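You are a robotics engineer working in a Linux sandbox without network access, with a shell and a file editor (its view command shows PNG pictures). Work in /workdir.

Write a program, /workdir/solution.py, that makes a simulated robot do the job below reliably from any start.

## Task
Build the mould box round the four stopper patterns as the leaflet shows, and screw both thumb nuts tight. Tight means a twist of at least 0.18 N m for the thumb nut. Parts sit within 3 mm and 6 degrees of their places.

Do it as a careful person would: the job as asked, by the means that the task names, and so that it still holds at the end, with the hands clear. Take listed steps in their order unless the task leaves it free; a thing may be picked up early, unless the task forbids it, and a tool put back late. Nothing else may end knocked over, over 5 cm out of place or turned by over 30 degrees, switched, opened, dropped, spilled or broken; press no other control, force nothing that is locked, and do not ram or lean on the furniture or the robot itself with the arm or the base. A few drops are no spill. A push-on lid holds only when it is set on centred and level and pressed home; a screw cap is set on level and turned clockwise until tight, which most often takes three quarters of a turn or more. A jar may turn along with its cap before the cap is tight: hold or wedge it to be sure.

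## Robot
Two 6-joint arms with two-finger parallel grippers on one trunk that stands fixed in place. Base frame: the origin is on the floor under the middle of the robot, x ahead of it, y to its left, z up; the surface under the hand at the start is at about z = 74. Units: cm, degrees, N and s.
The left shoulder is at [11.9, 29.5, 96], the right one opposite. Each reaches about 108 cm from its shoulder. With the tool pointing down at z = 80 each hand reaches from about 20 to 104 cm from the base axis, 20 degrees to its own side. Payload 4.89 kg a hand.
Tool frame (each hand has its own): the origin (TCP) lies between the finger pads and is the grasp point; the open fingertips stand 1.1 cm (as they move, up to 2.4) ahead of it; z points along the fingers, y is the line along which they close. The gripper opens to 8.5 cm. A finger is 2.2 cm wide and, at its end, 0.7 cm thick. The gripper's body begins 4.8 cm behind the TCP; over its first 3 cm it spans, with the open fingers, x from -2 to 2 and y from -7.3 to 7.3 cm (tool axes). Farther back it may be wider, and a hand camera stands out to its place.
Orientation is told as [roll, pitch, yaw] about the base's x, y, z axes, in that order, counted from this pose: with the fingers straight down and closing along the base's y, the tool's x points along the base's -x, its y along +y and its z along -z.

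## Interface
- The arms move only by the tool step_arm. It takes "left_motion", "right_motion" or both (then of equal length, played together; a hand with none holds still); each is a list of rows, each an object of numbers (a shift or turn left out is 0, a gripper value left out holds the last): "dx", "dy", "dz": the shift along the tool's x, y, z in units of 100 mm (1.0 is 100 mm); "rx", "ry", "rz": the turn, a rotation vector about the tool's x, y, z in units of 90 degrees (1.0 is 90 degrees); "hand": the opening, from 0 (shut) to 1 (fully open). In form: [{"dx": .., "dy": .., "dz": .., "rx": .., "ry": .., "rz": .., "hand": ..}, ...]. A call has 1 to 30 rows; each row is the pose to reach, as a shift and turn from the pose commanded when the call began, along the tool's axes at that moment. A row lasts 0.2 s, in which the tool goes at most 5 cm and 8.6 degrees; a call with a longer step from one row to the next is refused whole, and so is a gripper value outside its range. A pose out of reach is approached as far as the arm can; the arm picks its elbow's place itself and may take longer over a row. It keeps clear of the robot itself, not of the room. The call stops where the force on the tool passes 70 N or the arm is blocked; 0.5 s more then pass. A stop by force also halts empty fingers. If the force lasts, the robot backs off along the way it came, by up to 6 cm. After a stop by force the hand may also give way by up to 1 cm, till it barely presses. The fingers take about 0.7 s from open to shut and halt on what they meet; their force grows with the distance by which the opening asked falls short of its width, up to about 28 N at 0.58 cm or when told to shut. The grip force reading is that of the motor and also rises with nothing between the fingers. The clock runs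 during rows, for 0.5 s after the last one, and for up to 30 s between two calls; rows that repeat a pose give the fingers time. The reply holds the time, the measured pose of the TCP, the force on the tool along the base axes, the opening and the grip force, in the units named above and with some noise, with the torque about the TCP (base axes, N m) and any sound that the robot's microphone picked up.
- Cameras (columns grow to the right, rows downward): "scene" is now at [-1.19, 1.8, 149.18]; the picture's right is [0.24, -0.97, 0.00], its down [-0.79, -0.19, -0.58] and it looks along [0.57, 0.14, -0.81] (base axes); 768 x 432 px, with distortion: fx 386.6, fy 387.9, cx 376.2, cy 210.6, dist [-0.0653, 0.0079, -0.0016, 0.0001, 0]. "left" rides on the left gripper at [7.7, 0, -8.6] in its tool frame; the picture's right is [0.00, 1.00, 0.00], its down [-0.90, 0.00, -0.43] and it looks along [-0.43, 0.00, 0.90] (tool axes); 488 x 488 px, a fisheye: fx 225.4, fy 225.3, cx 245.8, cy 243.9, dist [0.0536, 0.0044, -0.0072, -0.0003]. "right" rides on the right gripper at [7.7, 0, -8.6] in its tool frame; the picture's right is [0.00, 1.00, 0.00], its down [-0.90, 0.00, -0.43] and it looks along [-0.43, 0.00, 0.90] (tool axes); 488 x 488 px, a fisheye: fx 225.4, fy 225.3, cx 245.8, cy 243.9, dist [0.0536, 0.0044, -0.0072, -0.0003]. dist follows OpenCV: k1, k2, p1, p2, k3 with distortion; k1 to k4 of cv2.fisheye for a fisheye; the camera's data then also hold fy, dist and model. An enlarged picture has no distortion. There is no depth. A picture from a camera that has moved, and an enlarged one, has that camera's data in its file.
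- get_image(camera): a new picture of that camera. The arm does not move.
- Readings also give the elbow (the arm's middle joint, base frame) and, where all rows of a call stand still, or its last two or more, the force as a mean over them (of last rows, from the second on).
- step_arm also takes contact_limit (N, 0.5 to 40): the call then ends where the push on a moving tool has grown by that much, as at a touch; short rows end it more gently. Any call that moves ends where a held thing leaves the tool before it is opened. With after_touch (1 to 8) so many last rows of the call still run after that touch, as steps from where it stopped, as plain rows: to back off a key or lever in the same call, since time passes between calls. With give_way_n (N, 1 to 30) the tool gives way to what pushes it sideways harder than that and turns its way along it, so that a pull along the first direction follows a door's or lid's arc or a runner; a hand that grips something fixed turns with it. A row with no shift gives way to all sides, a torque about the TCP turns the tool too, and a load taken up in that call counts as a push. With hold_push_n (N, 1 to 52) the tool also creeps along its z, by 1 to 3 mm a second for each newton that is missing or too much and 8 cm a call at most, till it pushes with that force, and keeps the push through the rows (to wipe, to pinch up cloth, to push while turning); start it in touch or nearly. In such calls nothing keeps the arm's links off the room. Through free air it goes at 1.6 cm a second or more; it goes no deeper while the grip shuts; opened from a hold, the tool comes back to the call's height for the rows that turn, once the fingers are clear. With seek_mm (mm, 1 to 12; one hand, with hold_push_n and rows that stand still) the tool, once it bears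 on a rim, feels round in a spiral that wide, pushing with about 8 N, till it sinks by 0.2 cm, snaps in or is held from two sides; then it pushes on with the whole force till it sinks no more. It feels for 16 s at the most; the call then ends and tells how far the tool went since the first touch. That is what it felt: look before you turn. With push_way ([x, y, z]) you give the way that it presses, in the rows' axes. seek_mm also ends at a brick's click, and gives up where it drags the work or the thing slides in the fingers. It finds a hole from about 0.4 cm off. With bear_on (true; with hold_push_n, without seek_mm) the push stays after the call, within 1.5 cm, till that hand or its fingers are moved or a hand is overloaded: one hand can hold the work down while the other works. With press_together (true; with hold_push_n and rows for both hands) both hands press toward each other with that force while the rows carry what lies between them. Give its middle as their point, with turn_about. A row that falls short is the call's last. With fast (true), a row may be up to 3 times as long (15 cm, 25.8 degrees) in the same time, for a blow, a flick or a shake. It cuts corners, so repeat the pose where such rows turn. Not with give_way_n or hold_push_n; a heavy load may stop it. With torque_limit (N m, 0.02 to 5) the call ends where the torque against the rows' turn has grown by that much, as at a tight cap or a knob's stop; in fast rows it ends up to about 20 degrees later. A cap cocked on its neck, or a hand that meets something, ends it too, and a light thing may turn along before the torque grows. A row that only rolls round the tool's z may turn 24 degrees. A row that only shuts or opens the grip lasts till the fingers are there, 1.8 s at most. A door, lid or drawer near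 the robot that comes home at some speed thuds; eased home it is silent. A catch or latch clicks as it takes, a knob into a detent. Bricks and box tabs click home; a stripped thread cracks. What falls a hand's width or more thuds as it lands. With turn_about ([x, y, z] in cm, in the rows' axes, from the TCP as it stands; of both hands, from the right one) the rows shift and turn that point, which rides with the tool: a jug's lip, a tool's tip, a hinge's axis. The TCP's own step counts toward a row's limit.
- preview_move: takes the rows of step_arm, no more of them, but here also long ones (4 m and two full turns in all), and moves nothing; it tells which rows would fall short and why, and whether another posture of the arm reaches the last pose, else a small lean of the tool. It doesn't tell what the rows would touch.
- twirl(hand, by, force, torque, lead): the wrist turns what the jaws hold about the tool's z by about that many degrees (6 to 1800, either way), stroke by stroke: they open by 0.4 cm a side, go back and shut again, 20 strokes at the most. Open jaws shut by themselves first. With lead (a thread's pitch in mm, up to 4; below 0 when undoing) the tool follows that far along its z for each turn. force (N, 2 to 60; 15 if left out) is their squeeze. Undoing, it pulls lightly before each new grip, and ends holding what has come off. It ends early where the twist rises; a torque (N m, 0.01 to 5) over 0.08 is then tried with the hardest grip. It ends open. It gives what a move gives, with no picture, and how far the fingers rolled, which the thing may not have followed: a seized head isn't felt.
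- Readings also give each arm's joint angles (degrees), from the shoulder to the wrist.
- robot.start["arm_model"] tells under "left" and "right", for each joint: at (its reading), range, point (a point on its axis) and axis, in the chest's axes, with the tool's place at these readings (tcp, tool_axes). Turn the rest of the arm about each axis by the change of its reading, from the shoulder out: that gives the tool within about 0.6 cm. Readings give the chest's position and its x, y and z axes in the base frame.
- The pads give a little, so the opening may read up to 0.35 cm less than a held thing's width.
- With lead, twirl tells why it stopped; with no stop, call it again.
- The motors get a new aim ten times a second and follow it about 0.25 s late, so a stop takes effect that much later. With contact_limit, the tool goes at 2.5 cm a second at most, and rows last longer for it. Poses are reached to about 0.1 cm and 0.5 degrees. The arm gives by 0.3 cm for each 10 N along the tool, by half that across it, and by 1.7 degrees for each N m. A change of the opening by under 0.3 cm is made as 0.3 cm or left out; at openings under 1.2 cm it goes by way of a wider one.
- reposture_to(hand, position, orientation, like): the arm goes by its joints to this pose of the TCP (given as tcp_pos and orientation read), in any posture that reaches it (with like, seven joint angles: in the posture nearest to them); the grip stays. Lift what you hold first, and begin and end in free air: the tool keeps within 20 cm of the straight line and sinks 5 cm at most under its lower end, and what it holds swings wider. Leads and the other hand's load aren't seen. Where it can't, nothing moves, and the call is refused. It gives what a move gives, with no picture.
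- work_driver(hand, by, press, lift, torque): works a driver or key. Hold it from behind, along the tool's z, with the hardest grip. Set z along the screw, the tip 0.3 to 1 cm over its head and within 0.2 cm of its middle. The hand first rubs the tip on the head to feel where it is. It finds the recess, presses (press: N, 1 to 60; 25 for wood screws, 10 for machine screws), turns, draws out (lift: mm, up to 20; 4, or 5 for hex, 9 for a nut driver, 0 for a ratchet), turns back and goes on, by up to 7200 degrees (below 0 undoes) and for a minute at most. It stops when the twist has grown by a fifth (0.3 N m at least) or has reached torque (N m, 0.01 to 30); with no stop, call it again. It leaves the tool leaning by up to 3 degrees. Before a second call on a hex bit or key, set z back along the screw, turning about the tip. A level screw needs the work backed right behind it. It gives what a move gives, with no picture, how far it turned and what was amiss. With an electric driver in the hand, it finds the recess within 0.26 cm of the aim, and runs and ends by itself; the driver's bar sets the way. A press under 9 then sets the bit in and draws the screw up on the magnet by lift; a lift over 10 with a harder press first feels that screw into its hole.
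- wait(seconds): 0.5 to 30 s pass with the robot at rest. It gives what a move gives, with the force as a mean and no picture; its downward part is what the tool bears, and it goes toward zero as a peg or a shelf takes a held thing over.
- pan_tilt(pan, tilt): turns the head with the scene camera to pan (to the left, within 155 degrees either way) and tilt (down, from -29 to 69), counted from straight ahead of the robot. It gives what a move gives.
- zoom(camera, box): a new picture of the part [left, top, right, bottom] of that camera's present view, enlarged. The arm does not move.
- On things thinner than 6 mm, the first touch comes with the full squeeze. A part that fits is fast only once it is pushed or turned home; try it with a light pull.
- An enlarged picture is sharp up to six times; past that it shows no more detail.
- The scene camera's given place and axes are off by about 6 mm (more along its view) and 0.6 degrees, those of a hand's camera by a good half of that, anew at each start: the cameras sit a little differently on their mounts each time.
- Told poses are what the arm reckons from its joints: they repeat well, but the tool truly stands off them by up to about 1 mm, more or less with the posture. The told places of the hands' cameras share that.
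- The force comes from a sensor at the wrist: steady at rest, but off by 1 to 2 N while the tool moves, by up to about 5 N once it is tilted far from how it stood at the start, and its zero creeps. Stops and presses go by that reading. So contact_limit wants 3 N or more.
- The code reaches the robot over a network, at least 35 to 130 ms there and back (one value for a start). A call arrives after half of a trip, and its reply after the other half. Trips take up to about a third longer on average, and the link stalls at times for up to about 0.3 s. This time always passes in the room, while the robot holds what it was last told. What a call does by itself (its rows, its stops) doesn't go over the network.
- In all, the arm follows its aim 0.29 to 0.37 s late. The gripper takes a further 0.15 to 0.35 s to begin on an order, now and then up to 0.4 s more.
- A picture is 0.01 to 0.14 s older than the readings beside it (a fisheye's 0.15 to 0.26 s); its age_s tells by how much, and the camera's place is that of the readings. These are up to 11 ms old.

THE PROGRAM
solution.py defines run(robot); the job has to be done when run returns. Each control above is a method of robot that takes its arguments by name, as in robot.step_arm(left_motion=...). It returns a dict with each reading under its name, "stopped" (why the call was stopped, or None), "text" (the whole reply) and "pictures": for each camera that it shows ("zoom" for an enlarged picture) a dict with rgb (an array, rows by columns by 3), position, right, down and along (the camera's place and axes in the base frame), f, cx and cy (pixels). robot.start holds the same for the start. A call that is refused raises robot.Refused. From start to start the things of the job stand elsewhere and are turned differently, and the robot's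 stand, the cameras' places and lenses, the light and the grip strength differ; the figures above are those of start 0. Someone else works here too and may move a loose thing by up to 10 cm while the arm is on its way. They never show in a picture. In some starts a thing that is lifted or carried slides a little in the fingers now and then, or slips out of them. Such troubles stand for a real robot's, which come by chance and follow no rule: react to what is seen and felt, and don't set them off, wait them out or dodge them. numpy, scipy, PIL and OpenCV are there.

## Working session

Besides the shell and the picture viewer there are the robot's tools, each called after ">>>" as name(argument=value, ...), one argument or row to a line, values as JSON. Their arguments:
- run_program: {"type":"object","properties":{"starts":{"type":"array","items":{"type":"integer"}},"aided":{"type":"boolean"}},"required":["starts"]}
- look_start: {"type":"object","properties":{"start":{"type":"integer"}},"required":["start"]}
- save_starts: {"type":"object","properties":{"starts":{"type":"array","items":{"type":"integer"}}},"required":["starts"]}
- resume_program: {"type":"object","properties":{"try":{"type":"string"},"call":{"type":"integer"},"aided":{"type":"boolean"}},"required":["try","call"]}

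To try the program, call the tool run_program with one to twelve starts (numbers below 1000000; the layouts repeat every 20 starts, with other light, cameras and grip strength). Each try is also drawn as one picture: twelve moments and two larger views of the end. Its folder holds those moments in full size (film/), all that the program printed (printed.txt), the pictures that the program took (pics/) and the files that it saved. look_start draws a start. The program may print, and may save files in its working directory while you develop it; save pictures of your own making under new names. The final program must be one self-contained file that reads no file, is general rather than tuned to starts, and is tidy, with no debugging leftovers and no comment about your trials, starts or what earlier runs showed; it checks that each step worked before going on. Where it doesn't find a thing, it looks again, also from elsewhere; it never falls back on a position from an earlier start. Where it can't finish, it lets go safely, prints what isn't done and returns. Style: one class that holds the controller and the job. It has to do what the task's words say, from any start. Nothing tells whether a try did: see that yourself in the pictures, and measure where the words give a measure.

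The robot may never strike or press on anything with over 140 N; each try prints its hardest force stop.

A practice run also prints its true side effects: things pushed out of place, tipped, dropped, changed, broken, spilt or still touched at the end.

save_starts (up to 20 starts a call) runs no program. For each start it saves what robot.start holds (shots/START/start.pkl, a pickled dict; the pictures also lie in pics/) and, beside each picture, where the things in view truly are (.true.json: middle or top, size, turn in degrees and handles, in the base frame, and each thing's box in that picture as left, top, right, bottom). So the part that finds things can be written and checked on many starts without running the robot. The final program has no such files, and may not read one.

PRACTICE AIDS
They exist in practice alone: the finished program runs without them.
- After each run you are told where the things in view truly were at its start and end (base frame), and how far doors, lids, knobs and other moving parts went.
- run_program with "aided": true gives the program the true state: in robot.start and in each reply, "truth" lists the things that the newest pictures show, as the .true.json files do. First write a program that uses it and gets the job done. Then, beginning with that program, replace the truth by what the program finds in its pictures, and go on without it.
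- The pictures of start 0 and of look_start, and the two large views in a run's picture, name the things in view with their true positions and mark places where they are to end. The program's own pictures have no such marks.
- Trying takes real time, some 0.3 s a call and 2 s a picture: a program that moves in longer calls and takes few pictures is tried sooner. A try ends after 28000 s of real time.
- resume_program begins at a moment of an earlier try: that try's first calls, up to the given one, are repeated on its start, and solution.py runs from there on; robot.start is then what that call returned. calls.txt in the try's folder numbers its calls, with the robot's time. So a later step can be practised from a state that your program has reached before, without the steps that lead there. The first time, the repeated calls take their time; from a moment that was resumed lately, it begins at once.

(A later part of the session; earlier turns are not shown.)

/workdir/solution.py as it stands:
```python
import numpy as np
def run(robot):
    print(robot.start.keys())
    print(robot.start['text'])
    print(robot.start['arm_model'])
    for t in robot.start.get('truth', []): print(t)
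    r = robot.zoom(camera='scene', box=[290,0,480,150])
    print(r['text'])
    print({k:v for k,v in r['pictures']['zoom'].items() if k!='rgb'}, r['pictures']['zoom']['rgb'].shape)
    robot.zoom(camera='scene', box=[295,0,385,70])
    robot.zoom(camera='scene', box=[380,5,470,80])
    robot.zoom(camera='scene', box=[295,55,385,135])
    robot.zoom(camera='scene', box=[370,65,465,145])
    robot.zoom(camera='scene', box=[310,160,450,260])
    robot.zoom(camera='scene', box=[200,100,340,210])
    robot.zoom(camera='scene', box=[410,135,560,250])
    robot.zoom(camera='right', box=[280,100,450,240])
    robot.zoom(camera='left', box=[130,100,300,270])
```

View /workdir/view/scenes0.png

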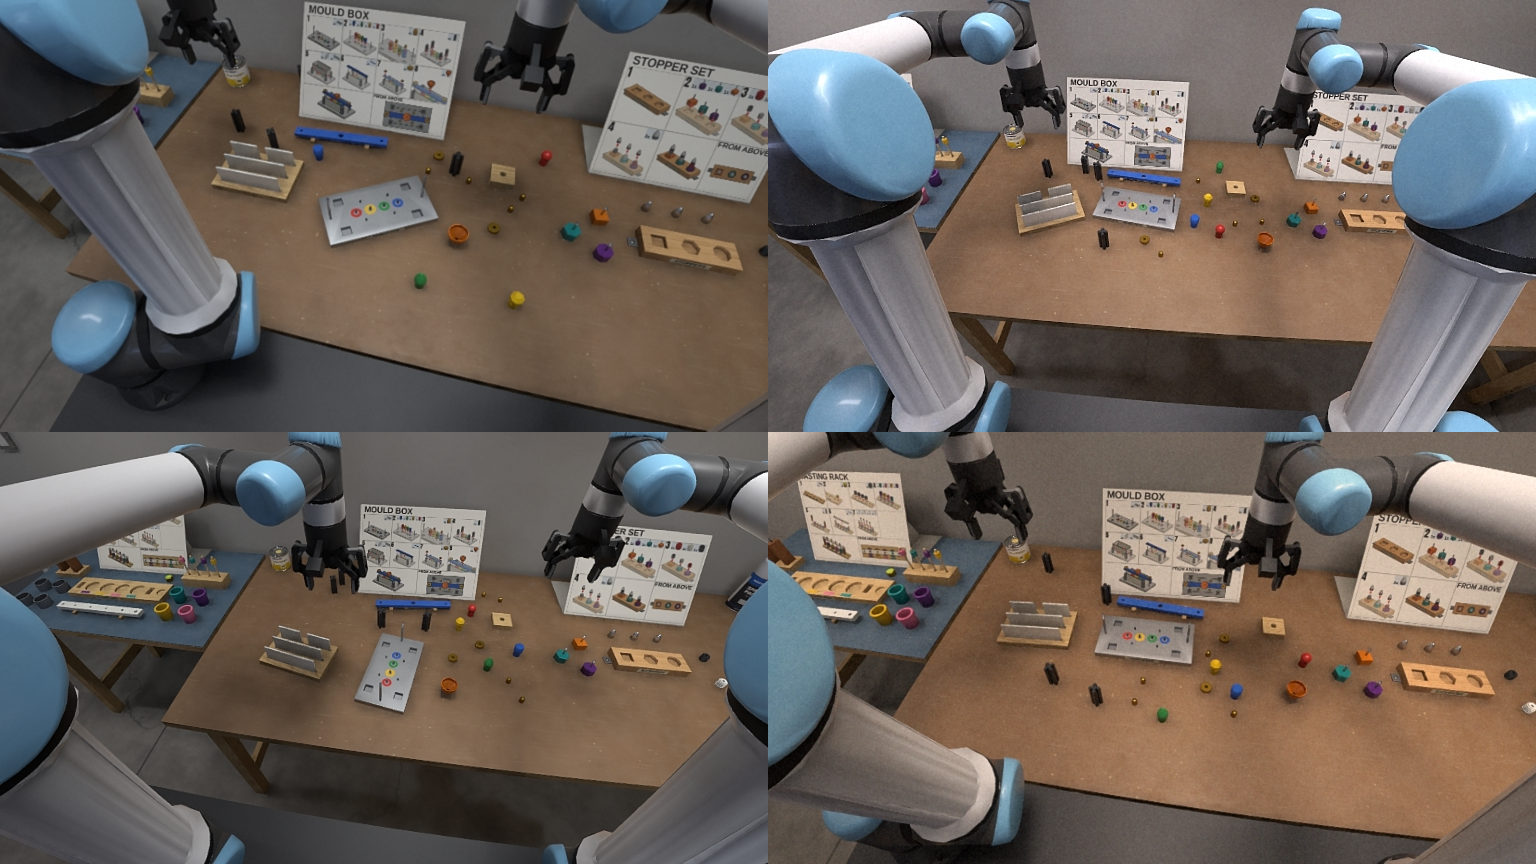

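View /workdir/view/scenes1.png

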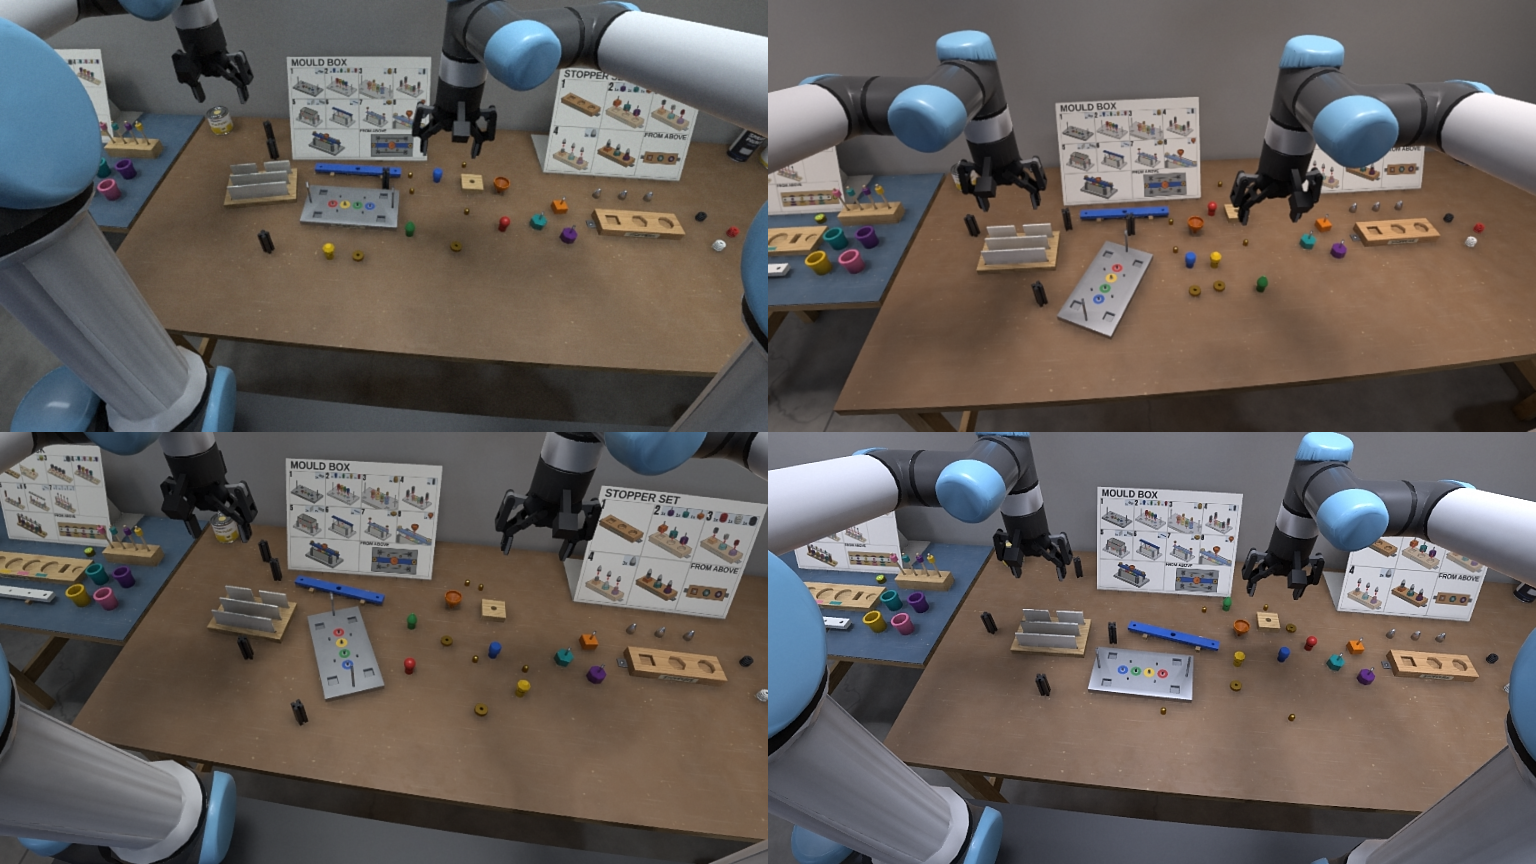

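View /workdir/view/scenes2.png

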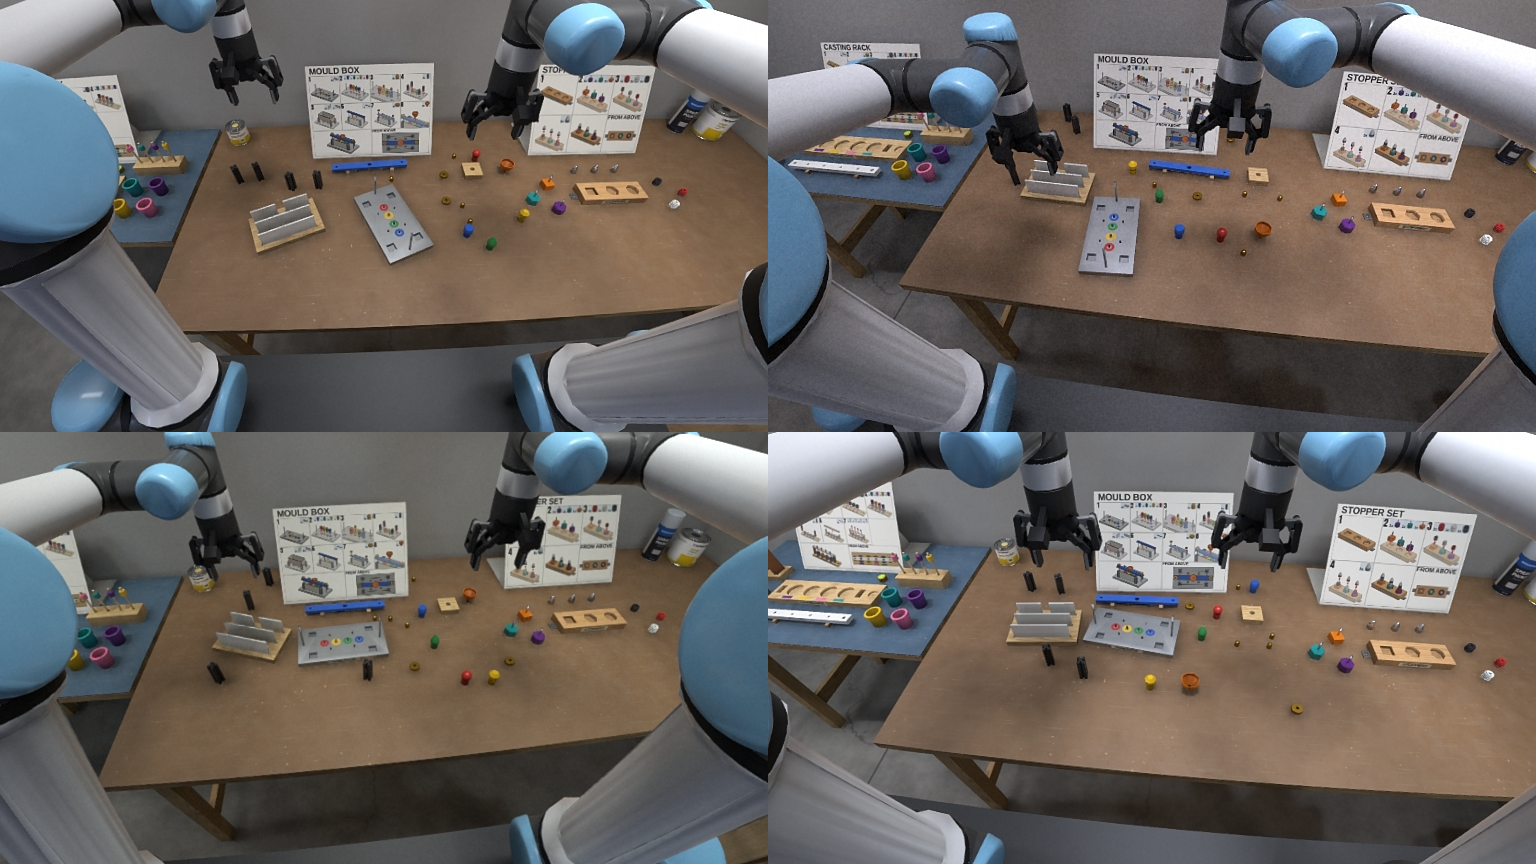

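View /workdir/view/scenes3.png

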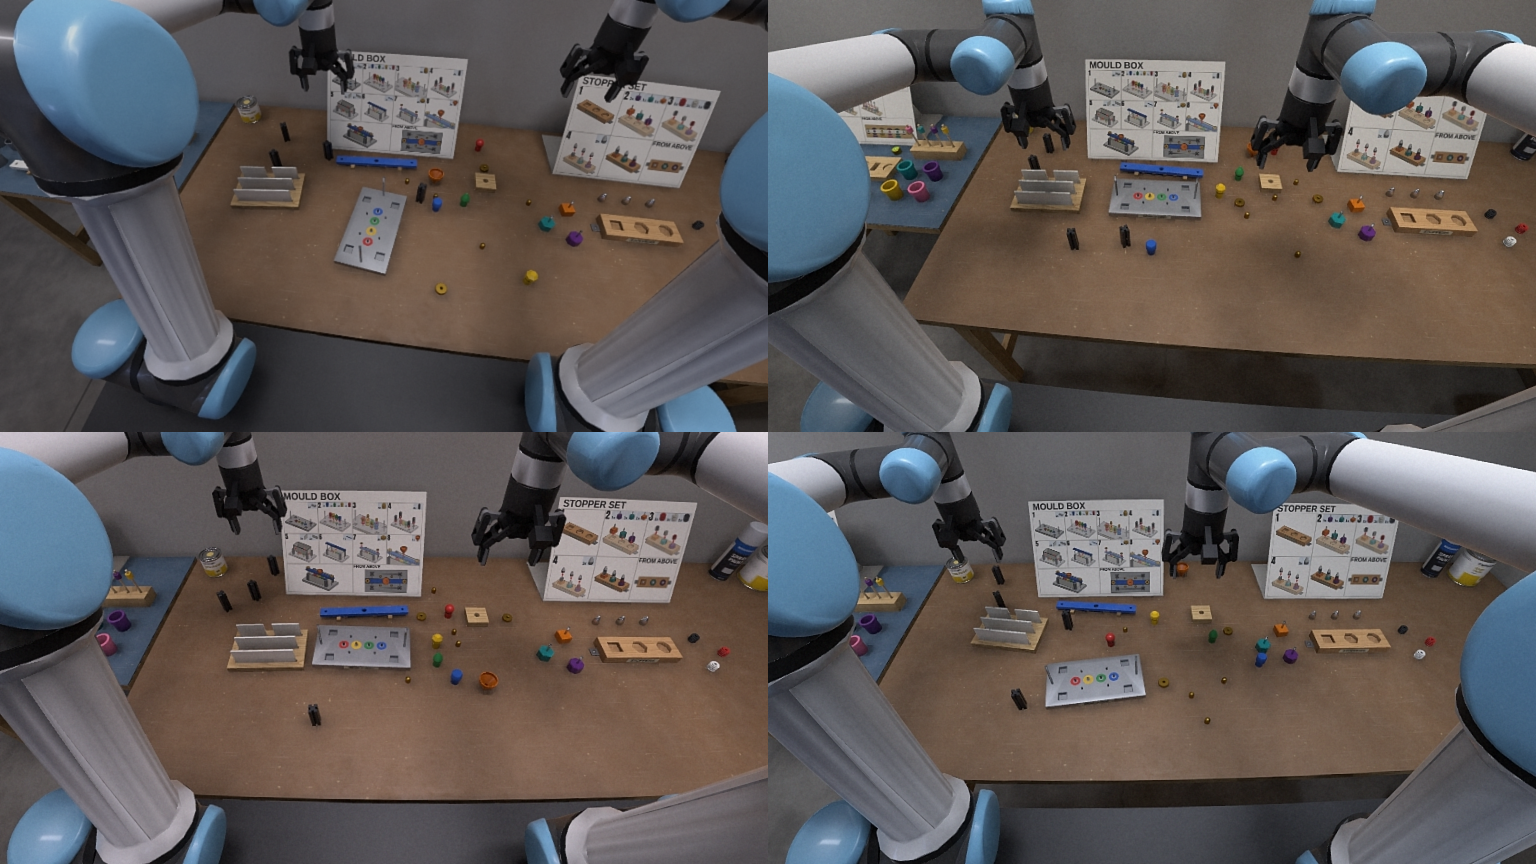

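View /workdir/view/scenes4.png

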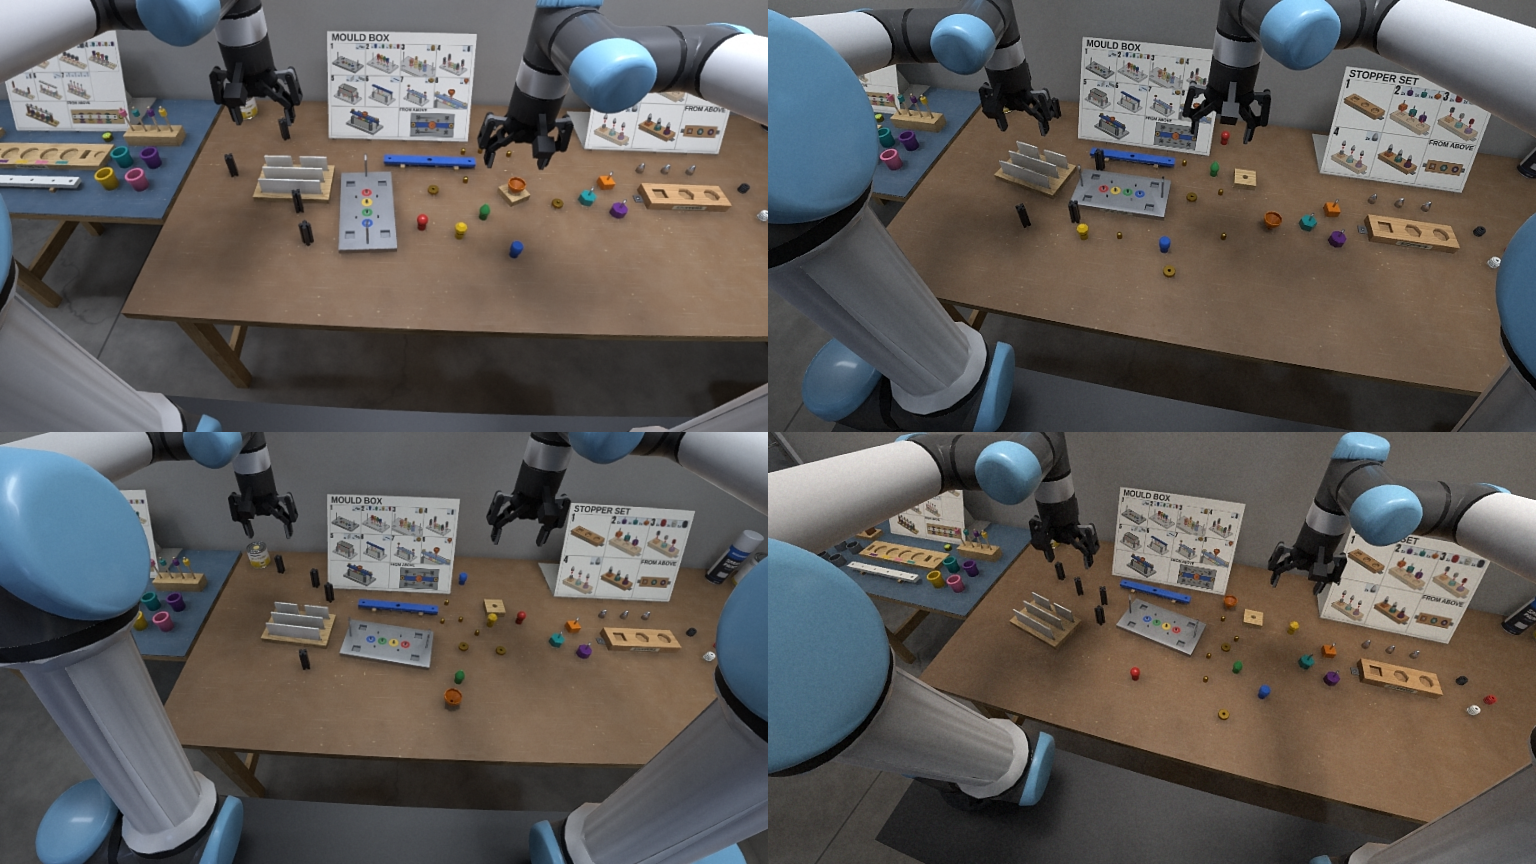

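```bash
cd /workdir; cat runs/002_start0/pics/009_zoom.json; echo; mkdir -p dev; cat > dev/lib0.py <<'EOF'
import numpy as np, time, pickle, cv2
from scipy.spatial.transform import Rotation as Rot
R0 = np.diag([-1.,1.,-1.])
def rpy(r,p,y): return Rot.from_euler('xyz',[r,p,y],degrees=True).as_matrix()@R0
def down(yaw, tilt=0):
    return Rot.from_euler('z',yaw,degrees=True).as_matrix()@Rot.from_euler('y',-tilt,degrees=True).as_matrix()@R0
class B:
    def __init__(s, robot):
        s.r=robot; s.last=robot.start; s.n=0; s.log=[]
    def pose(s,h):
        return np.array(s.last[h+'_tcp_pos'],float), rpy(*s.last[h+'_orientation'])
    def move(s,h,p,R,hand=None,step=4.0,**kw):
        for it in range(6):
            p0,Ra=s.pose(h)
            d=Ra.T@(np.array(p,float)-p0); w=Rot.from_matrix(Ra.T@R).as_rotvec(degrees=True)
            n=int(max(1,np.ceil(np.linalg.norm(d)/step),np.ceil(np.linalg.norm(w)/8)))
            rows=[]
            for i in range(1,min(n,28)+1):
                a=i/n
                row=dict(dx=d[0]*a/10,dy=d[1]*a/10,dz=d[2]*a/10,rx=w[0]*a/90,ry=w[1]*a/90,rz=w[2]*a/90)
                if hand is not None: row['hand']=hand
                rows.append(row)
            rows+= [rows[-1]]*2
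            t=time.time()
            s.last=s.r.step_arm(**{h+'_motion':rows},**kw)
            p1,R1=s.pose(h)
            print('move',h,np.round(p,2),'err',np.round(p1-p,2),np.round(Rot.from_matrix(R1.T@R).as_rotvec(degrees=True),2),s.last['stopped'],'rt %.1f'%(time.time()-t),s.last['time'],list(s.last.get('pictures',{})))
            if n<=28 or s.last['stopped']: break
        return s.last
    def img(s,c):
        t=time.time()
        r=s.r.get_image(camera=c); s.keep(r,c,c); print('img rt %.1f'%(time.time()-t)); return r['pictures'][c]
    def keep(s,r,c,k,tag=''):
        s.log.append(dict(cam=c,tag=tag,pic=r['pictures'][k],read={k:v for k,v in r.items() if k not in('pictures','text')}))
    def cam(s,h):
        p,R=s.pose(h)
        a=np.radians(25.54)
        C=np.array([[0,1,0],[-np.cos(a),0,-np.sin(a)],[-np.sin(a),0,np.cos(a)]])
        return p+R@[7.7,0,-8.6], C@R.T
    def zoom_at(s,h,P,half,tag=''):
        c,M=s.cam(h); k=s.r.start['pictures'][h] if h in s.r.start['pictures'] else dict(f=225.4,cx=245.8,cy=243.9)
        q=M@(np.array(P,float)-c); th=np.arctan2(np.hypot(q[0],q[1]),q[2]); th*=1+0.0536*th**2
        u=k['cx']+k['f']*th*q[0]/max(1e-9,np.hypot(q[0],q[1])); v=k['cy']+k['f']*th*q[1]/max(1e-9,np.hypot(q[0],q[1]))
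        t=time.time()
        r=s.r.zoom(camera=h,box=[int(max(0,u-half)),int(max(0,v-half)),int(min(488,u+half)),int(min(488,v+half))])
        s.keep(r,h,'zoom',tag)
        print('zoom',tag,'rt %.1f'%(time.time()-t),r['pictures']['zoom']['f'],r['pictures']['zoom']['rgb'].shape)
        return r['pictures']['zoom']
    def aim(s,h,P,dist,yaw,tilt=0,hand=None):
        R=down(yaw,tilt); a=np.radians(25.54)
        along=R@[-np.sin(a),0,np.cos(a)]
        p=np.array(P,float)-along*dist-R@[7.7,0,-8.6]
        s.move(h,p,R,hand)
    def save(s,name='log.pkl'):
        pickle.dump(s.log,open(name,'wb'))
EOF
cat > dev/e1.py <<'EOF'
def run(robot):
    b=B(robot)
    base=np.array([51.1,14.5,75.6])
    for h in ('right',):
        for yaw,dist,tilt in [(0,30,0),(60,30,0),(120,30,0),(60,24,-20),(0,24,15),(-60,30,0),(-120,30,0),(-59,36,-25),(31,36,-25)]:
            b.aim(h,base,dist,yaw,tilt)
            print(b.last[h+'_joint angles'])
            b.zoom_at(h,base,110,'base')
            b.zoom_at(h,base,55,'base_c')
    print(b.last['text'])
    print(robot.preview_move(left_motion=[dict(dx=-6,dz=2)]))
    b.save()
EOF
cat dev/lib0.py dev/e1.py > solution.py
```

```text
{"position": [47.76, -7.75, 116.35], "right": [-0.0028, 1.0, 0.0005], "down": [0.9021, 0.0024, 0.4315], "along": [0.4315, 0.0016, -0.9021], "f": 382.4, "cx": -58.6, "cy": 439.7, "age_s": 0.245}
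```

>>> run_program(
  starts=[0],
)

```text
start 0: the program ran to its end; ended at 26 s after 28 calls; force stops 0; side effects: none; picture: runs/003_start0/film.png
truly, at the start (base frame, cm): mould box base middle [51.1, 14.5, 78.8], turned -59.0 degrees; ball stopper pattern middle [77.2, -24.7, 76.2], turned 127.0 degrees; faceted stopper pattern middle [35.1, -18.2, 76.2], turned -7.0 degrees; pointed stopper pattern middle [35.0, 1.4, 76.5], turned 45.0 degrees; drum stopper pattern middle [64.5, 33.5, 76.0], turned -28.0 degrees; locating dome middle [59.2, -16.6, 74.9], turned -88.0 degrees; locating dome middle [66.5, 4.7, 74.9], turned 164.0 degrees; locating dome middle [65.7, -5.9, 74.9], turned 92.0 degrees; locating dome middle [63.6, -19.4, 74.9], turned -20.0 degrees; corner post middle [69.5, 58.6, 77.5], turned 11.0 degrees; corner post middle [93.3, 48.5, 77.5], turned 37.0 degrees; corner post middle [67.9, -1.9, 77.5], turned -134.0 degrees; corner post middle [64.8, 46.2, 77.5], turned 126.0 degrees; long wall middle [50.2, 46.4, 77.5], turned -90.0 degrees; long wall middle [54.6, 46.4, 77.5], turned -90.0 degrees; short wall middle [59.0, 51.2, 77.5], turned -90.0 degrees
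truly, at the end (base frame, cm): mould box base middle [51.1, 14.5, 78.8], turned -59.0 degrees; ball stopper pattern middle [77.2, -24.7, 76.2], turned 127.0 degrees; faceted stopper pattern middle [35.1, -18.2, 76.2], turned -7.0 degrees; pointed stopper pattern middle [35.0, 1.4, 76.5], turned 45.0 degrees; drum stopper pattern middle [64.5, 33.5, 76.0], turned -28.0 degrees; locating dome middle [59.2, -16.6, 74.9], turned -88.0 degrees; locating dome middle [66.5, 4.7, 74.9], turned 164.0 degrees; locating dome middle [65.7, -5.9, 74.9], turned 92.0 degrees; locating dome middle [63.6, -19.4, 74.9], turned -20.0 degrees; corner post middle [69.5, 58.6, 77.5], turned 11.0 degrees; corner post middle [93.3, 48.5, 77.5], turned 37.0 degrees; corner post middle [67.9, -1.9, 77.5], turned -134.0 degrees; corner post middle [64.8, 46.2, 77.5], turned 126.0 degrees; long wall middle [50.2, 46.4, 77.5], turned -90.0 degrees; long wall middle [54.6, 46.4, 77.5], turned -90.0 degrees; short wall middle [59.0, 51.2, 77.5], turned -90.0 degrees
6.21 88.77] err [ 0.   -0.05 -0.  ] [ 0.13 -0.2   0.19] None rt 1.1 10.8 []
[43.0, 51.9, 0.0, 49.0, 81.5, 95.6, -16.2]
zoom base rt 1.0 431.5 (488, 488, 3)
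zoom base_c rt 0.6 965.4 (488, 488, 3)
move right [45.16 14.5  87.52] err [0.02 0.01 0.02] [ 0.35 -0.1  -0.19] None rt 1.3 13.8 []
[47.8, 31.7, 0.0, 94.3, 136.4, 100.8, 47.0]
zoom base rt 0.7 431.5 (488, 488, 3)
zoom base_c rt 0.6 965.4 (488, 488, 3)
move right [48.48 19.03 94.07] err [-0.03  0.08 -0.02] [0.  0.2 0.2] None rt 1.1 16.6 []
[44.9, 37.3, 0.0, 69.9, 107.2, 90.2, 104.7]
zoom base rt 0.9 431.5 (488, 488, 3)
zoom base_c rt 0.6 965.4 (488, 488, 3)
move right [53.72 19.03 94.07] err [-0.03 -0.06 -0.03] [0.2 0.2 0.2] None rt 1.1 19.4 []
[42.1, 41.7, 0.0, 62.3, 103.8, 90.2, 161.9]
zoom base rt 0.7 431.5 (488, 488, 3)
zoom base_c rt 0.7 965.4 (488, 488, 3)
move right [ 52.65  11.92 100.55] err [-0.06  0.01  0.01] [ 0.58 -0.1  -0.18] None rt 1.2 22.3 []
[29.8, 27.5, 0.0, 79.1, 106.7, 64.9, 89.1]
zoom base rt 1.0 430.9 (488, 488, 3)
zoom base_c rt 0.5 965.4 (488, 488, 3)
move right [ 53.68  16.05 100.55] err [0.   0.01 0.02] [-0.18 -0.2   0.18] None rt 1.4 25.9 []
[39.2, 59.7, 0.0, 16.7, 51.4, 86.7, 7.3]
zoom base rt 0.7 432.0 (488, 488, 3)
zoom base_c rt 0.6 965.4 (488, 488, 3)
time: 25.9
left_tcp_pos: [59.58, 52.33, 103.42]
left_orientation: [0.0, 0.0, 0.0]
left_ft_force: [-0.1, -0.3, -0.3]
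left_mean force: [-0.02, -0.21, -0.23]
left_moment: [0.04, -0.02, 0.01]
left_gripper_width: 8.53
left_gripper_force: 0.1
left_joint angles: [-25.1, 7.0, 0.0, 98.7, 105.6, 90.0, -25.1]
left_elbow: [11.01, 43.6, 138.2]
right_tcp_pos: [53.68, 16.06, 100.57]
right_orientation: [-0.1, 25.2, 31.2]
right_ft_force: [0.1, 0.3, -0.5]
right_mean force: [-0.01, -0.06, -0.43]
right_moment: [-0.04, 0.0, -0.05]
right_gripper_width: 8.53
right_gripper_force: 0.1
right_joint angles: [39.2, 59.7, 0.0, 16.7, 51.4, 86.7, 7.3]
right_elbow: [34.01, -18.29, 117.5]
right joints allow a turn about the tool's z of: [160.0, -180.0]
chest position: [-0.0, -0.01, 96.0]
chest axes: [[1.0, 0.0, 0.0], [0.0, 1.0, 0.0], [0.0, 0.0, 1.0]]
head pan, tilt: [13.7, 54.2]
{'stopped': None, 'text': 'left hand would fall short: row 1 (row 1: joint 3 at its end (1 is at the shoulder); short by 25.0 cm and 0.0 degrees; no clear posture reaches the last pose from here)', 'left hand would fall short': 'row 1 (row 1: joint 3 at its end (1 is at the shoulder); short by 25.0 cm and 0.0 degrees; no clear posture reaches the last pose from here)', 'pictures': {}}
```

```bash
cd /workdir; ls runs/003_start0 runs/003_start0/pics | head -30; python3 - <<'EOF'
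import pickle, numpy as np
from PIL import Image
L=pickle.load(open('runs/003_start0/log.pkl','rb'))
im=Image.new('RGB',(488*4,488*2))
for k,i in enumerate([0,1,2,3,6,7,14,17]):
    im.paste(Image.fromarray(L[i]['pic']['rgb']),((k%4)*488,(k//4)*488))
im.save('view/a.png')
print({k:v for k,v in L[1]['pic'].items() if k!='rgb'}, L[1]['read'].keys())
EOF
```

```text
runs/003_start0:
calls.txt
film
film.png
log.pkl
pics
printed.txt
solution.py

runs/003_start0/pics:
000_left.json
000_left.png
000_right.json
000_right.png
000_scene.json
000_scene.png
002_zoom.json
002_zoom.png
003_zoom.json
003_zoom.png
006_zoom.json
006_zoom.png
007_zoom.json
007_zoom.png
009_zoom.json
009_zoom.png
010_zoom.json
010_zoom.png
013_zoom.json
013_zoom.png
{'position': array([ 38.1 ,  14.49, 102.66]), 'right': array([-0.0032,  1.    ,  0.    ]), 'down': array([0.9021, 0.0029, 0.4314]), 'along': array([ 0.4314,  0.0014, -0.9021]), 'f': 965.4, 'cx': 247.2, 'cy': 243.3, 'age_s': 0.23} dict_keys(['stopped', '4.28 times; it has an f, cx and cy of its own'])
```

View /workdir/view/a.png

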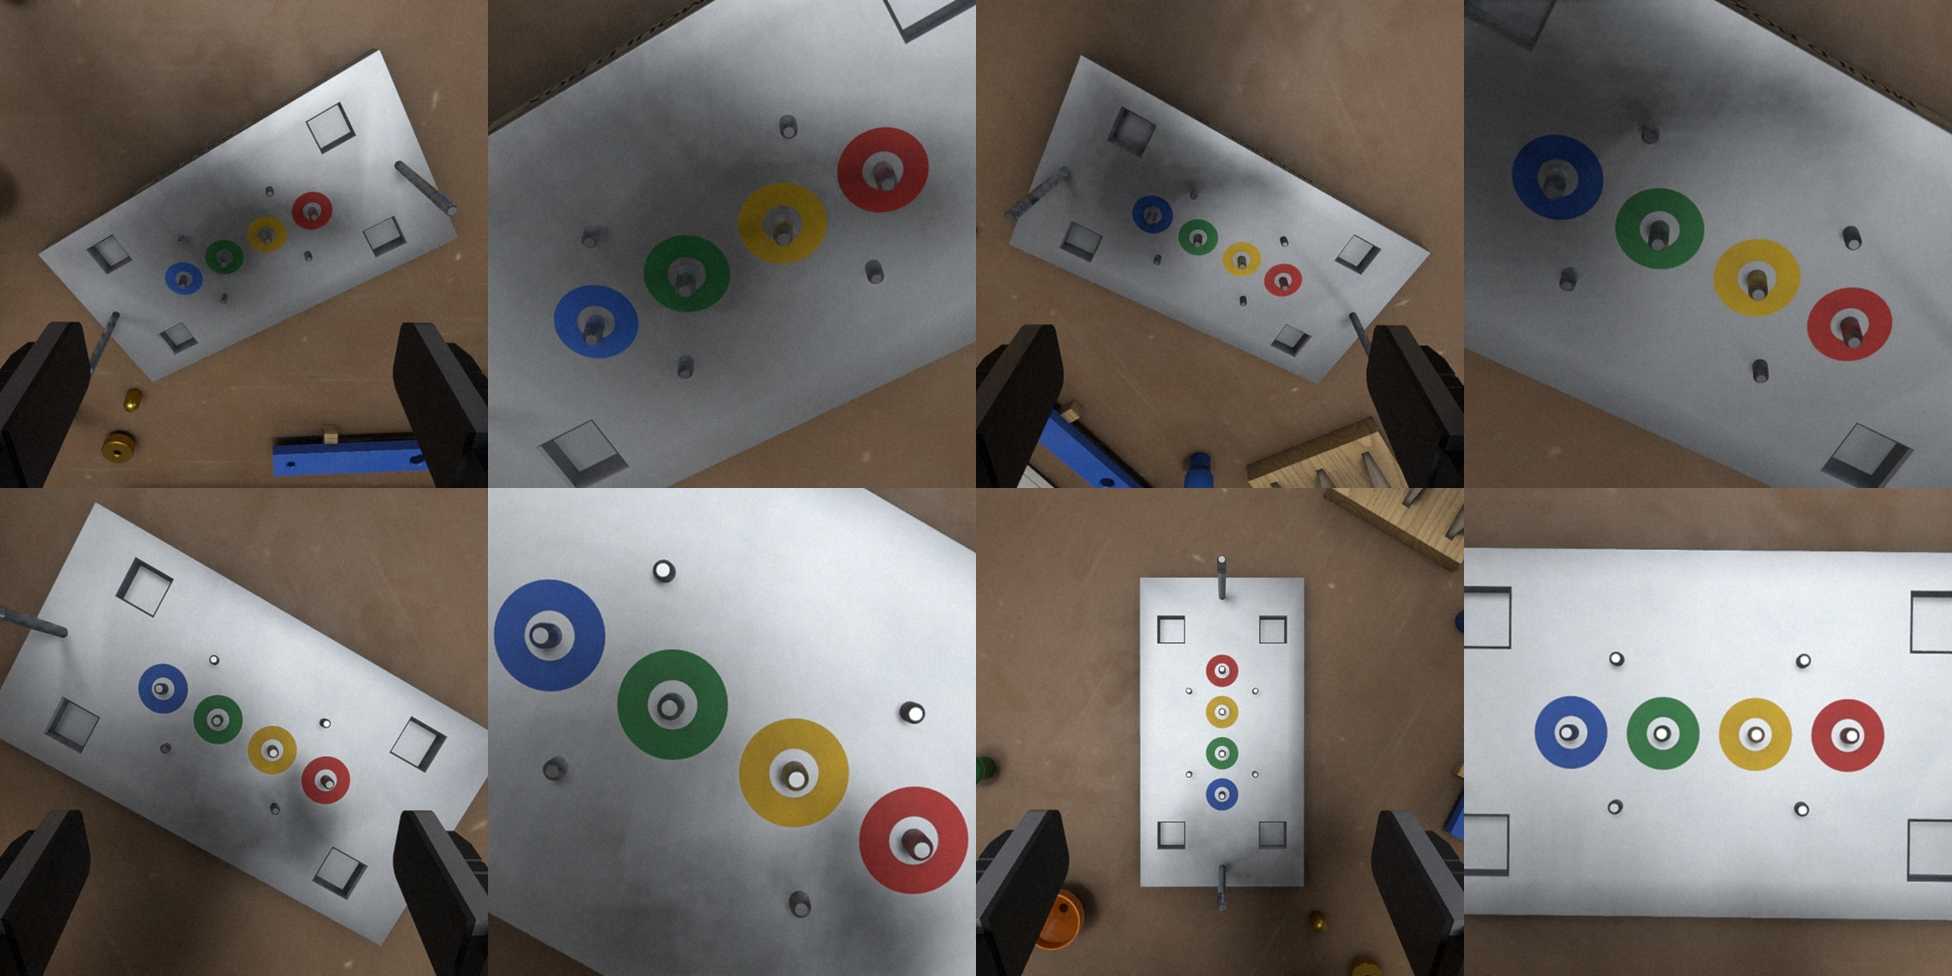

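```bash
cd /workdir; cat > dev/e2.py <<'EOF'
def run(robot):
    b=B(robot)
    base=np.array([51.1,14.5,75.6])
    def up(h):
        p,R=b.pose(h); b.move(h,[p[0],p[1],100],R)
    def shot(h,P,name,views,half=40):
        for yaw,dist,tilt in views:
            up(h)
            R=down(yaw,tilt); a=np.radians(25.54)
            along=R@[-np.sin(a),0,np.cos(a)]
            p=np.array(P,float)-along*dist-R@[7.7,0,-8.6]
            b.move(h,[p[0],p[1],100],R); b.move(h,p,R); b.move(h,p,R)
            b.zoom_at(h,P,half,name)
    shot('right',[35.1,-18.2,76.2],'facet',[(0,22,-25),(0,30,30),(90,22,0)])
    shot('right',[35,1.4,76.5],'point',[(0,22,-25),(0,30,30),(90,22,0)])
    shot('right',[77.2,-24.7,76.2],'ball',[(0,22,-25),(0,30,30),(90,22,0)])
    shot('right',[59.2,-16.6,74.9],'dome',[(0,18,-25),(0,28,35),(90,18,0)])
    shot('right',[67.9,-1.9,77.5],'post',[(0,24,-25),(0,32,30),(90,24,0)])
    shot('right',[52.5,-13.3,74.5],'nut',[(0,20,-25),(0,28,35),(90,20,0)])
    shot('right',[48.2,-4.6,77],'funnel',[(0,24,-25),(0,32,35),(90,24,0)])
    shot('right',[69,-13.3,75],'block',[(0,24,-25),(0,32,30)])
    up('right'); b.move('right',[50,-30,105],down(0))
    shot('left',[64.5,33.5,76],'drum',[(0,26,-25),(30,32,25),(90,24,0)])
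    shot('left',[73,28,76],'bar',[(0,30,-25),(0,32,10)],half=100)
    shot('left',[54.6,46.4,77],'rack',[(0,32,-25),(90,32,0),(45,32,10)],half=90)
    for yaw,dist,tilt in [(0,32,0),(90,32,0),(-90,32,0),(31,36,-25),(31,36,30)]:
        shot('left',base,'base',[(yaw,dist,tilt)],half=105)
    shot('left',[51.1-11.5*0.515,14.5+11.5*0.857,80],'stud',[(31,28,25)],half=50)
    b.save()
EOF
cat dev/lib0.py dev/e2.py > solution.py
```

```text
(no output)
```

>>> run_program(
  starts=[0],
)

```text
start 0: the program ran to its end; ended at 292 s after 187 calls; force stops 0; side effects: none; picture: runs/004_start0/film.png
truly, at the start (base frame, cm): mould box base middle [51.1, 14.5, 78.8], turned -59.0 degrees; ball stopper pattern middle [77.2, -24.7, 76.2], turned 127.0 degrees; faceted stopper pattern middle [35.1, -18.2, 76.2], turned -7.0 degrees; pointed stopper pattern middle [35.0, 1.4, 76.5], turned 45.0 degrees; drum stopper pattern middle [64.5, 33.5, 76.0], turned -28.0 degrees; locating dome middle [59.2, -16.6, 74.9], turned -88.0 degrees; locating dome middle [66.5, 4.7, 74.9], turned 164.0 degrees; locating dome middle [65.7, -5.9, 74.9], turned 92.0 degrees; locating dome middle [63.6, -19.4, 74.9], turned -20.0 degrees; corner post middle [69.5, 58.6, 77.5], turned 11.0 degrees; corner post middle [93.3, 48.5, 77.5], turned 37.0 degrees; corner post middle [67.9, -1.9, 77.5], turned -134.0 degrees; corner post middle [64.8, 46.2, 77.5], turned 126.0 degrees; long wall middle [50.2, 46.4, 77.5], turned -90.0 degrees; long wall middle [54.6, 46.4, 77.5], turned -90.0 degrees; short wall middle [59.0, 51.2, 77.5], turned -90.0 degrees
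truly, at the end (base frame, cm): mould box base middle [51.1, 14.5, 78.8], turned -59.0 degrees; ball stopper pattern middle [77.2, -24.7, 76.2], turned 127.0 degrees; faceted stopper pattern middle [35.1, -18.2, 76.2], turned -7.0 degrees; pointed stopper pattern middle [35.0, 1.4, 76.5], turned 45.0 degrees; drum stopper pattern middle [64.5, 33.5, 76.0], turned -28.0 degrees; locating dome middle [59.2, -16.6, 74.9], turned -88.0 degrees; locating dome middle [66.5, 4.7, 74.9], turned 164.0 degrees; locating dome middle [65.7, -5.9, 74.9], turned 92.0 degrees; locating dome middle [63.6, -19.4, 74.9], turned -20.0 degrees; corner post middle [69.5, 58.6, 77.5], turned 11.0 degrees; corner post middle [93.3, 48.5, 77.5], turned 37.0 degrees; corner post middle [67.9, -1.9, 77.5], turned -134.0 degrees; corner post middle [64.8, 46.2, 77.5], turned 126.0 degrees; long wall middle [50.2, 46.4, 77.5], turned -90.0 degrees; long wall middle [54.6, 46.4, 77.5], turned -90.0 degrees; short wall middle [59.0, 51.2, 77.5], turned -90.0 degrees
 rt 0.5 246.1 []
zoom rack rt 0.6 555.4 (488, 488, 3)
move left [ 47.91  39.71 100.  ] err [ 0.01 -0.11 -0.04] [0. 0. 0.] None rt 0.7 247.7 []
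move left [ 45.   14.5 100. ] err [-0.03 -0.02 -0.07] [0.3 0.  0. ] None rt 1.1 250.1 []
move left [45.   14.5  95.87] err [-0.06  0.06  0.02] [-0.2 -0.1  0. ] None rt 0.7 251.6 []
move left [45.   14.5  95.87] err [ 0.05  0.   -0.07] [-0.2 -0.1  0. ] None rt 0.6 252.9 []
zoom base rt 0.6 458.9 (488, 488, 3)
move left [ 45.05  14.5  100.  ] err [0.01 0.02 0.02] [ 0.5 -0.   0. ] None rt 0.8 254.4 []
move left [ 51.1   8.4 100. ] err [ 0.03 -0.04  0.03] [-0.  -0.2  0.1] None rt 1.5 257.9 []
move left [51.1   8.4  95.87] err [-0.06  0.05 -0.01] [-0.  -0.2  0.1] None rt 1.0 259.4 []
move left [51.1   8.4  95.87] err [ 0.07 -0.03  0.01] [ 0.1  0.3 -0.4] None rt 0.5 260.6 []
zoom base rt 0.7 458.9 (488, 488, 3)
move left [ 51.17   8.37 100.  ] err [-0.11 -0.03  0.02] [0. 0. 0.] None rt 0.7 262.1 []
move left [ 51.1  20.6 100. ] err [-0.01  0.05 -0.05] [0.  0.2 0.3] None rt 2.3 267.8 []
move left [51.1  20.6  95.87] err [ 0.02 -0.03  0.04] [-0.1 -0.3 -0.2] None rt 0.7 269.3 []
move left [51.1  20.6  95.87] err [ 0.02 -0.03  0.04] [-0.   0.2 -0.2] None rt 0.5 270.6 []
zoom base rt 0.6 458.6 (488, 488, 3)
move left [ 51.12  20.57 100.  ] err [-0.02  0.03 -0.08] [0. 0. 0.] None rt 0.7 272.1 []
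move left [ 53.68  16.05 100.  ] err [0.05 0.03 0.01] [-0.3  0.3 -0. ] None rt 2.2 276.4 []
move left [ 53.68  16.05 100.55] err [-0.07 -0.03 -0.01] [ 0.17 -0.1   0.27] None rt 0.6 277.6 []
move left [ 53.68  16.05 100.55] err [ 0.03  0.02 -0.04] [ 0.17 -0.1   0.27] None rt 0.6 278.9 []
zoom base rt 0.7 458.6 (488, 488, 3)
move left [ 53.71  16.07 100.  ] err [0.   0.   0.04] [ 0.1 -0.   0. ] None rt 0.6 280.3 []
move left [ 35.06   4.86 100.  ] err [-0.05  0.01  0.  ] [-0.6   0.3   0.34] None rt 1.0 282.8 []
move left [35.06  4.86 92.37] err [-0.02  0.08  0.02] [ 0.15 -0.1  -0.43] None rt 0.7 284.2 []
move left [35.06  4.86 92.37] err [-0.02 -0.01 -0.06] [-0.05 -0.3   0.26] None rt 0.5 285.5 []
zoom base rt 0.6 458.6 (488, 488, 3)
move left [ 35.04   4.85 100.  ] err [-0.02  0.03 -0.01] [0. 0. 0.] None rt 0.6 287.1 []
move left [ 35.74  18.69 100.  ] err [ 0.05 -0.1   0.  ] [ 0.11  0.6  -0.18] None rt 1.1 288.9 []
move left [35.74 18.69 93.26] err [-0.08 -0.04  0.08] [-0.26 -0.4   0.09] None rt 0.7 290.4 []
move left [35.74 18.69 93.26] err [0.06 0.   0.  ] [ 0.16 -0.2  -0.09] None rt 0.6 291.7 []
zoom stud rt 0.6 1068.3 (488, 488, 3)
```

```bash
cd /workdir; cat > dev/mont.py <<'EOF'
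import pickle, sys, numpy as np
from PIL import Image
def mont(ims,out,cols=4,size=None):
    ims=[Image.fromarray(i) if isinstance(i,np.ndarray) else i for i in ims]
    if size: ims=[i.resize((size,int(size*i.size[1]/i.size[0]))) for i in ims]
    w=max(i.size[0] for i in ims); h=max(i.size[1] for i in ims)
    im=Image.new('RGB',(w*cols,h*((len(ims)+cols-1)//cols)))
    for k,i in enumerate(ims): im.paste(i,((k%cols)*w,(k//cols)*h))
    im.save(out)
EOF
python3 - <<'EOF'
import sys; sys.path.insert(0,'dev')
from mont import *
L=pickle.load(open('runs/004_start0/log.pkl','rb'))
print([(i,l['tag']) for i,l in enumerate(L)])
mont([L[i]['pic']['rgb'] for i in [0,1,3,4,6,7,23,24]],'view/a.png')
mont([L[i]['pic']['rgb'] for i in [9,10,12,13,15,16,18,19]],'view/b.png')
mont([L[i]['pic']['rgb'] for i in [21,22,26,27,28,29,35,36]],'view/c.png')
EOF
```

```text
[(0, 'facet'), (1, 'facet'), (2, 'facet'), (3, 'point'), (4, 'point'), (5, 'point'), (6, 'ball'), (7, 'ball'), (8, 'ball'), (9, 'dome'), (10, 'dome'), (11, 'dome'), (12, 'post'), (13, 'post'), (14, 'post'), (15, 'nut'), (16, 'nut'), (17, 'nut'), (18, 'funnel'), (19, 'funnel'), (20, 'funnel'), (21, 'block'), (22, 'block'), (23, 'drum'), (24, 'drum'), (25, 'drum'), (26, 'bar'), (27, 'bar'), (28, 'rack'), (29, 'rack'), (30, 'rack'), (31, 'base'), (32, 'base'), (33, 'base'), (34, 'base'), (35, 'base'), (36, 'stud')]
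```

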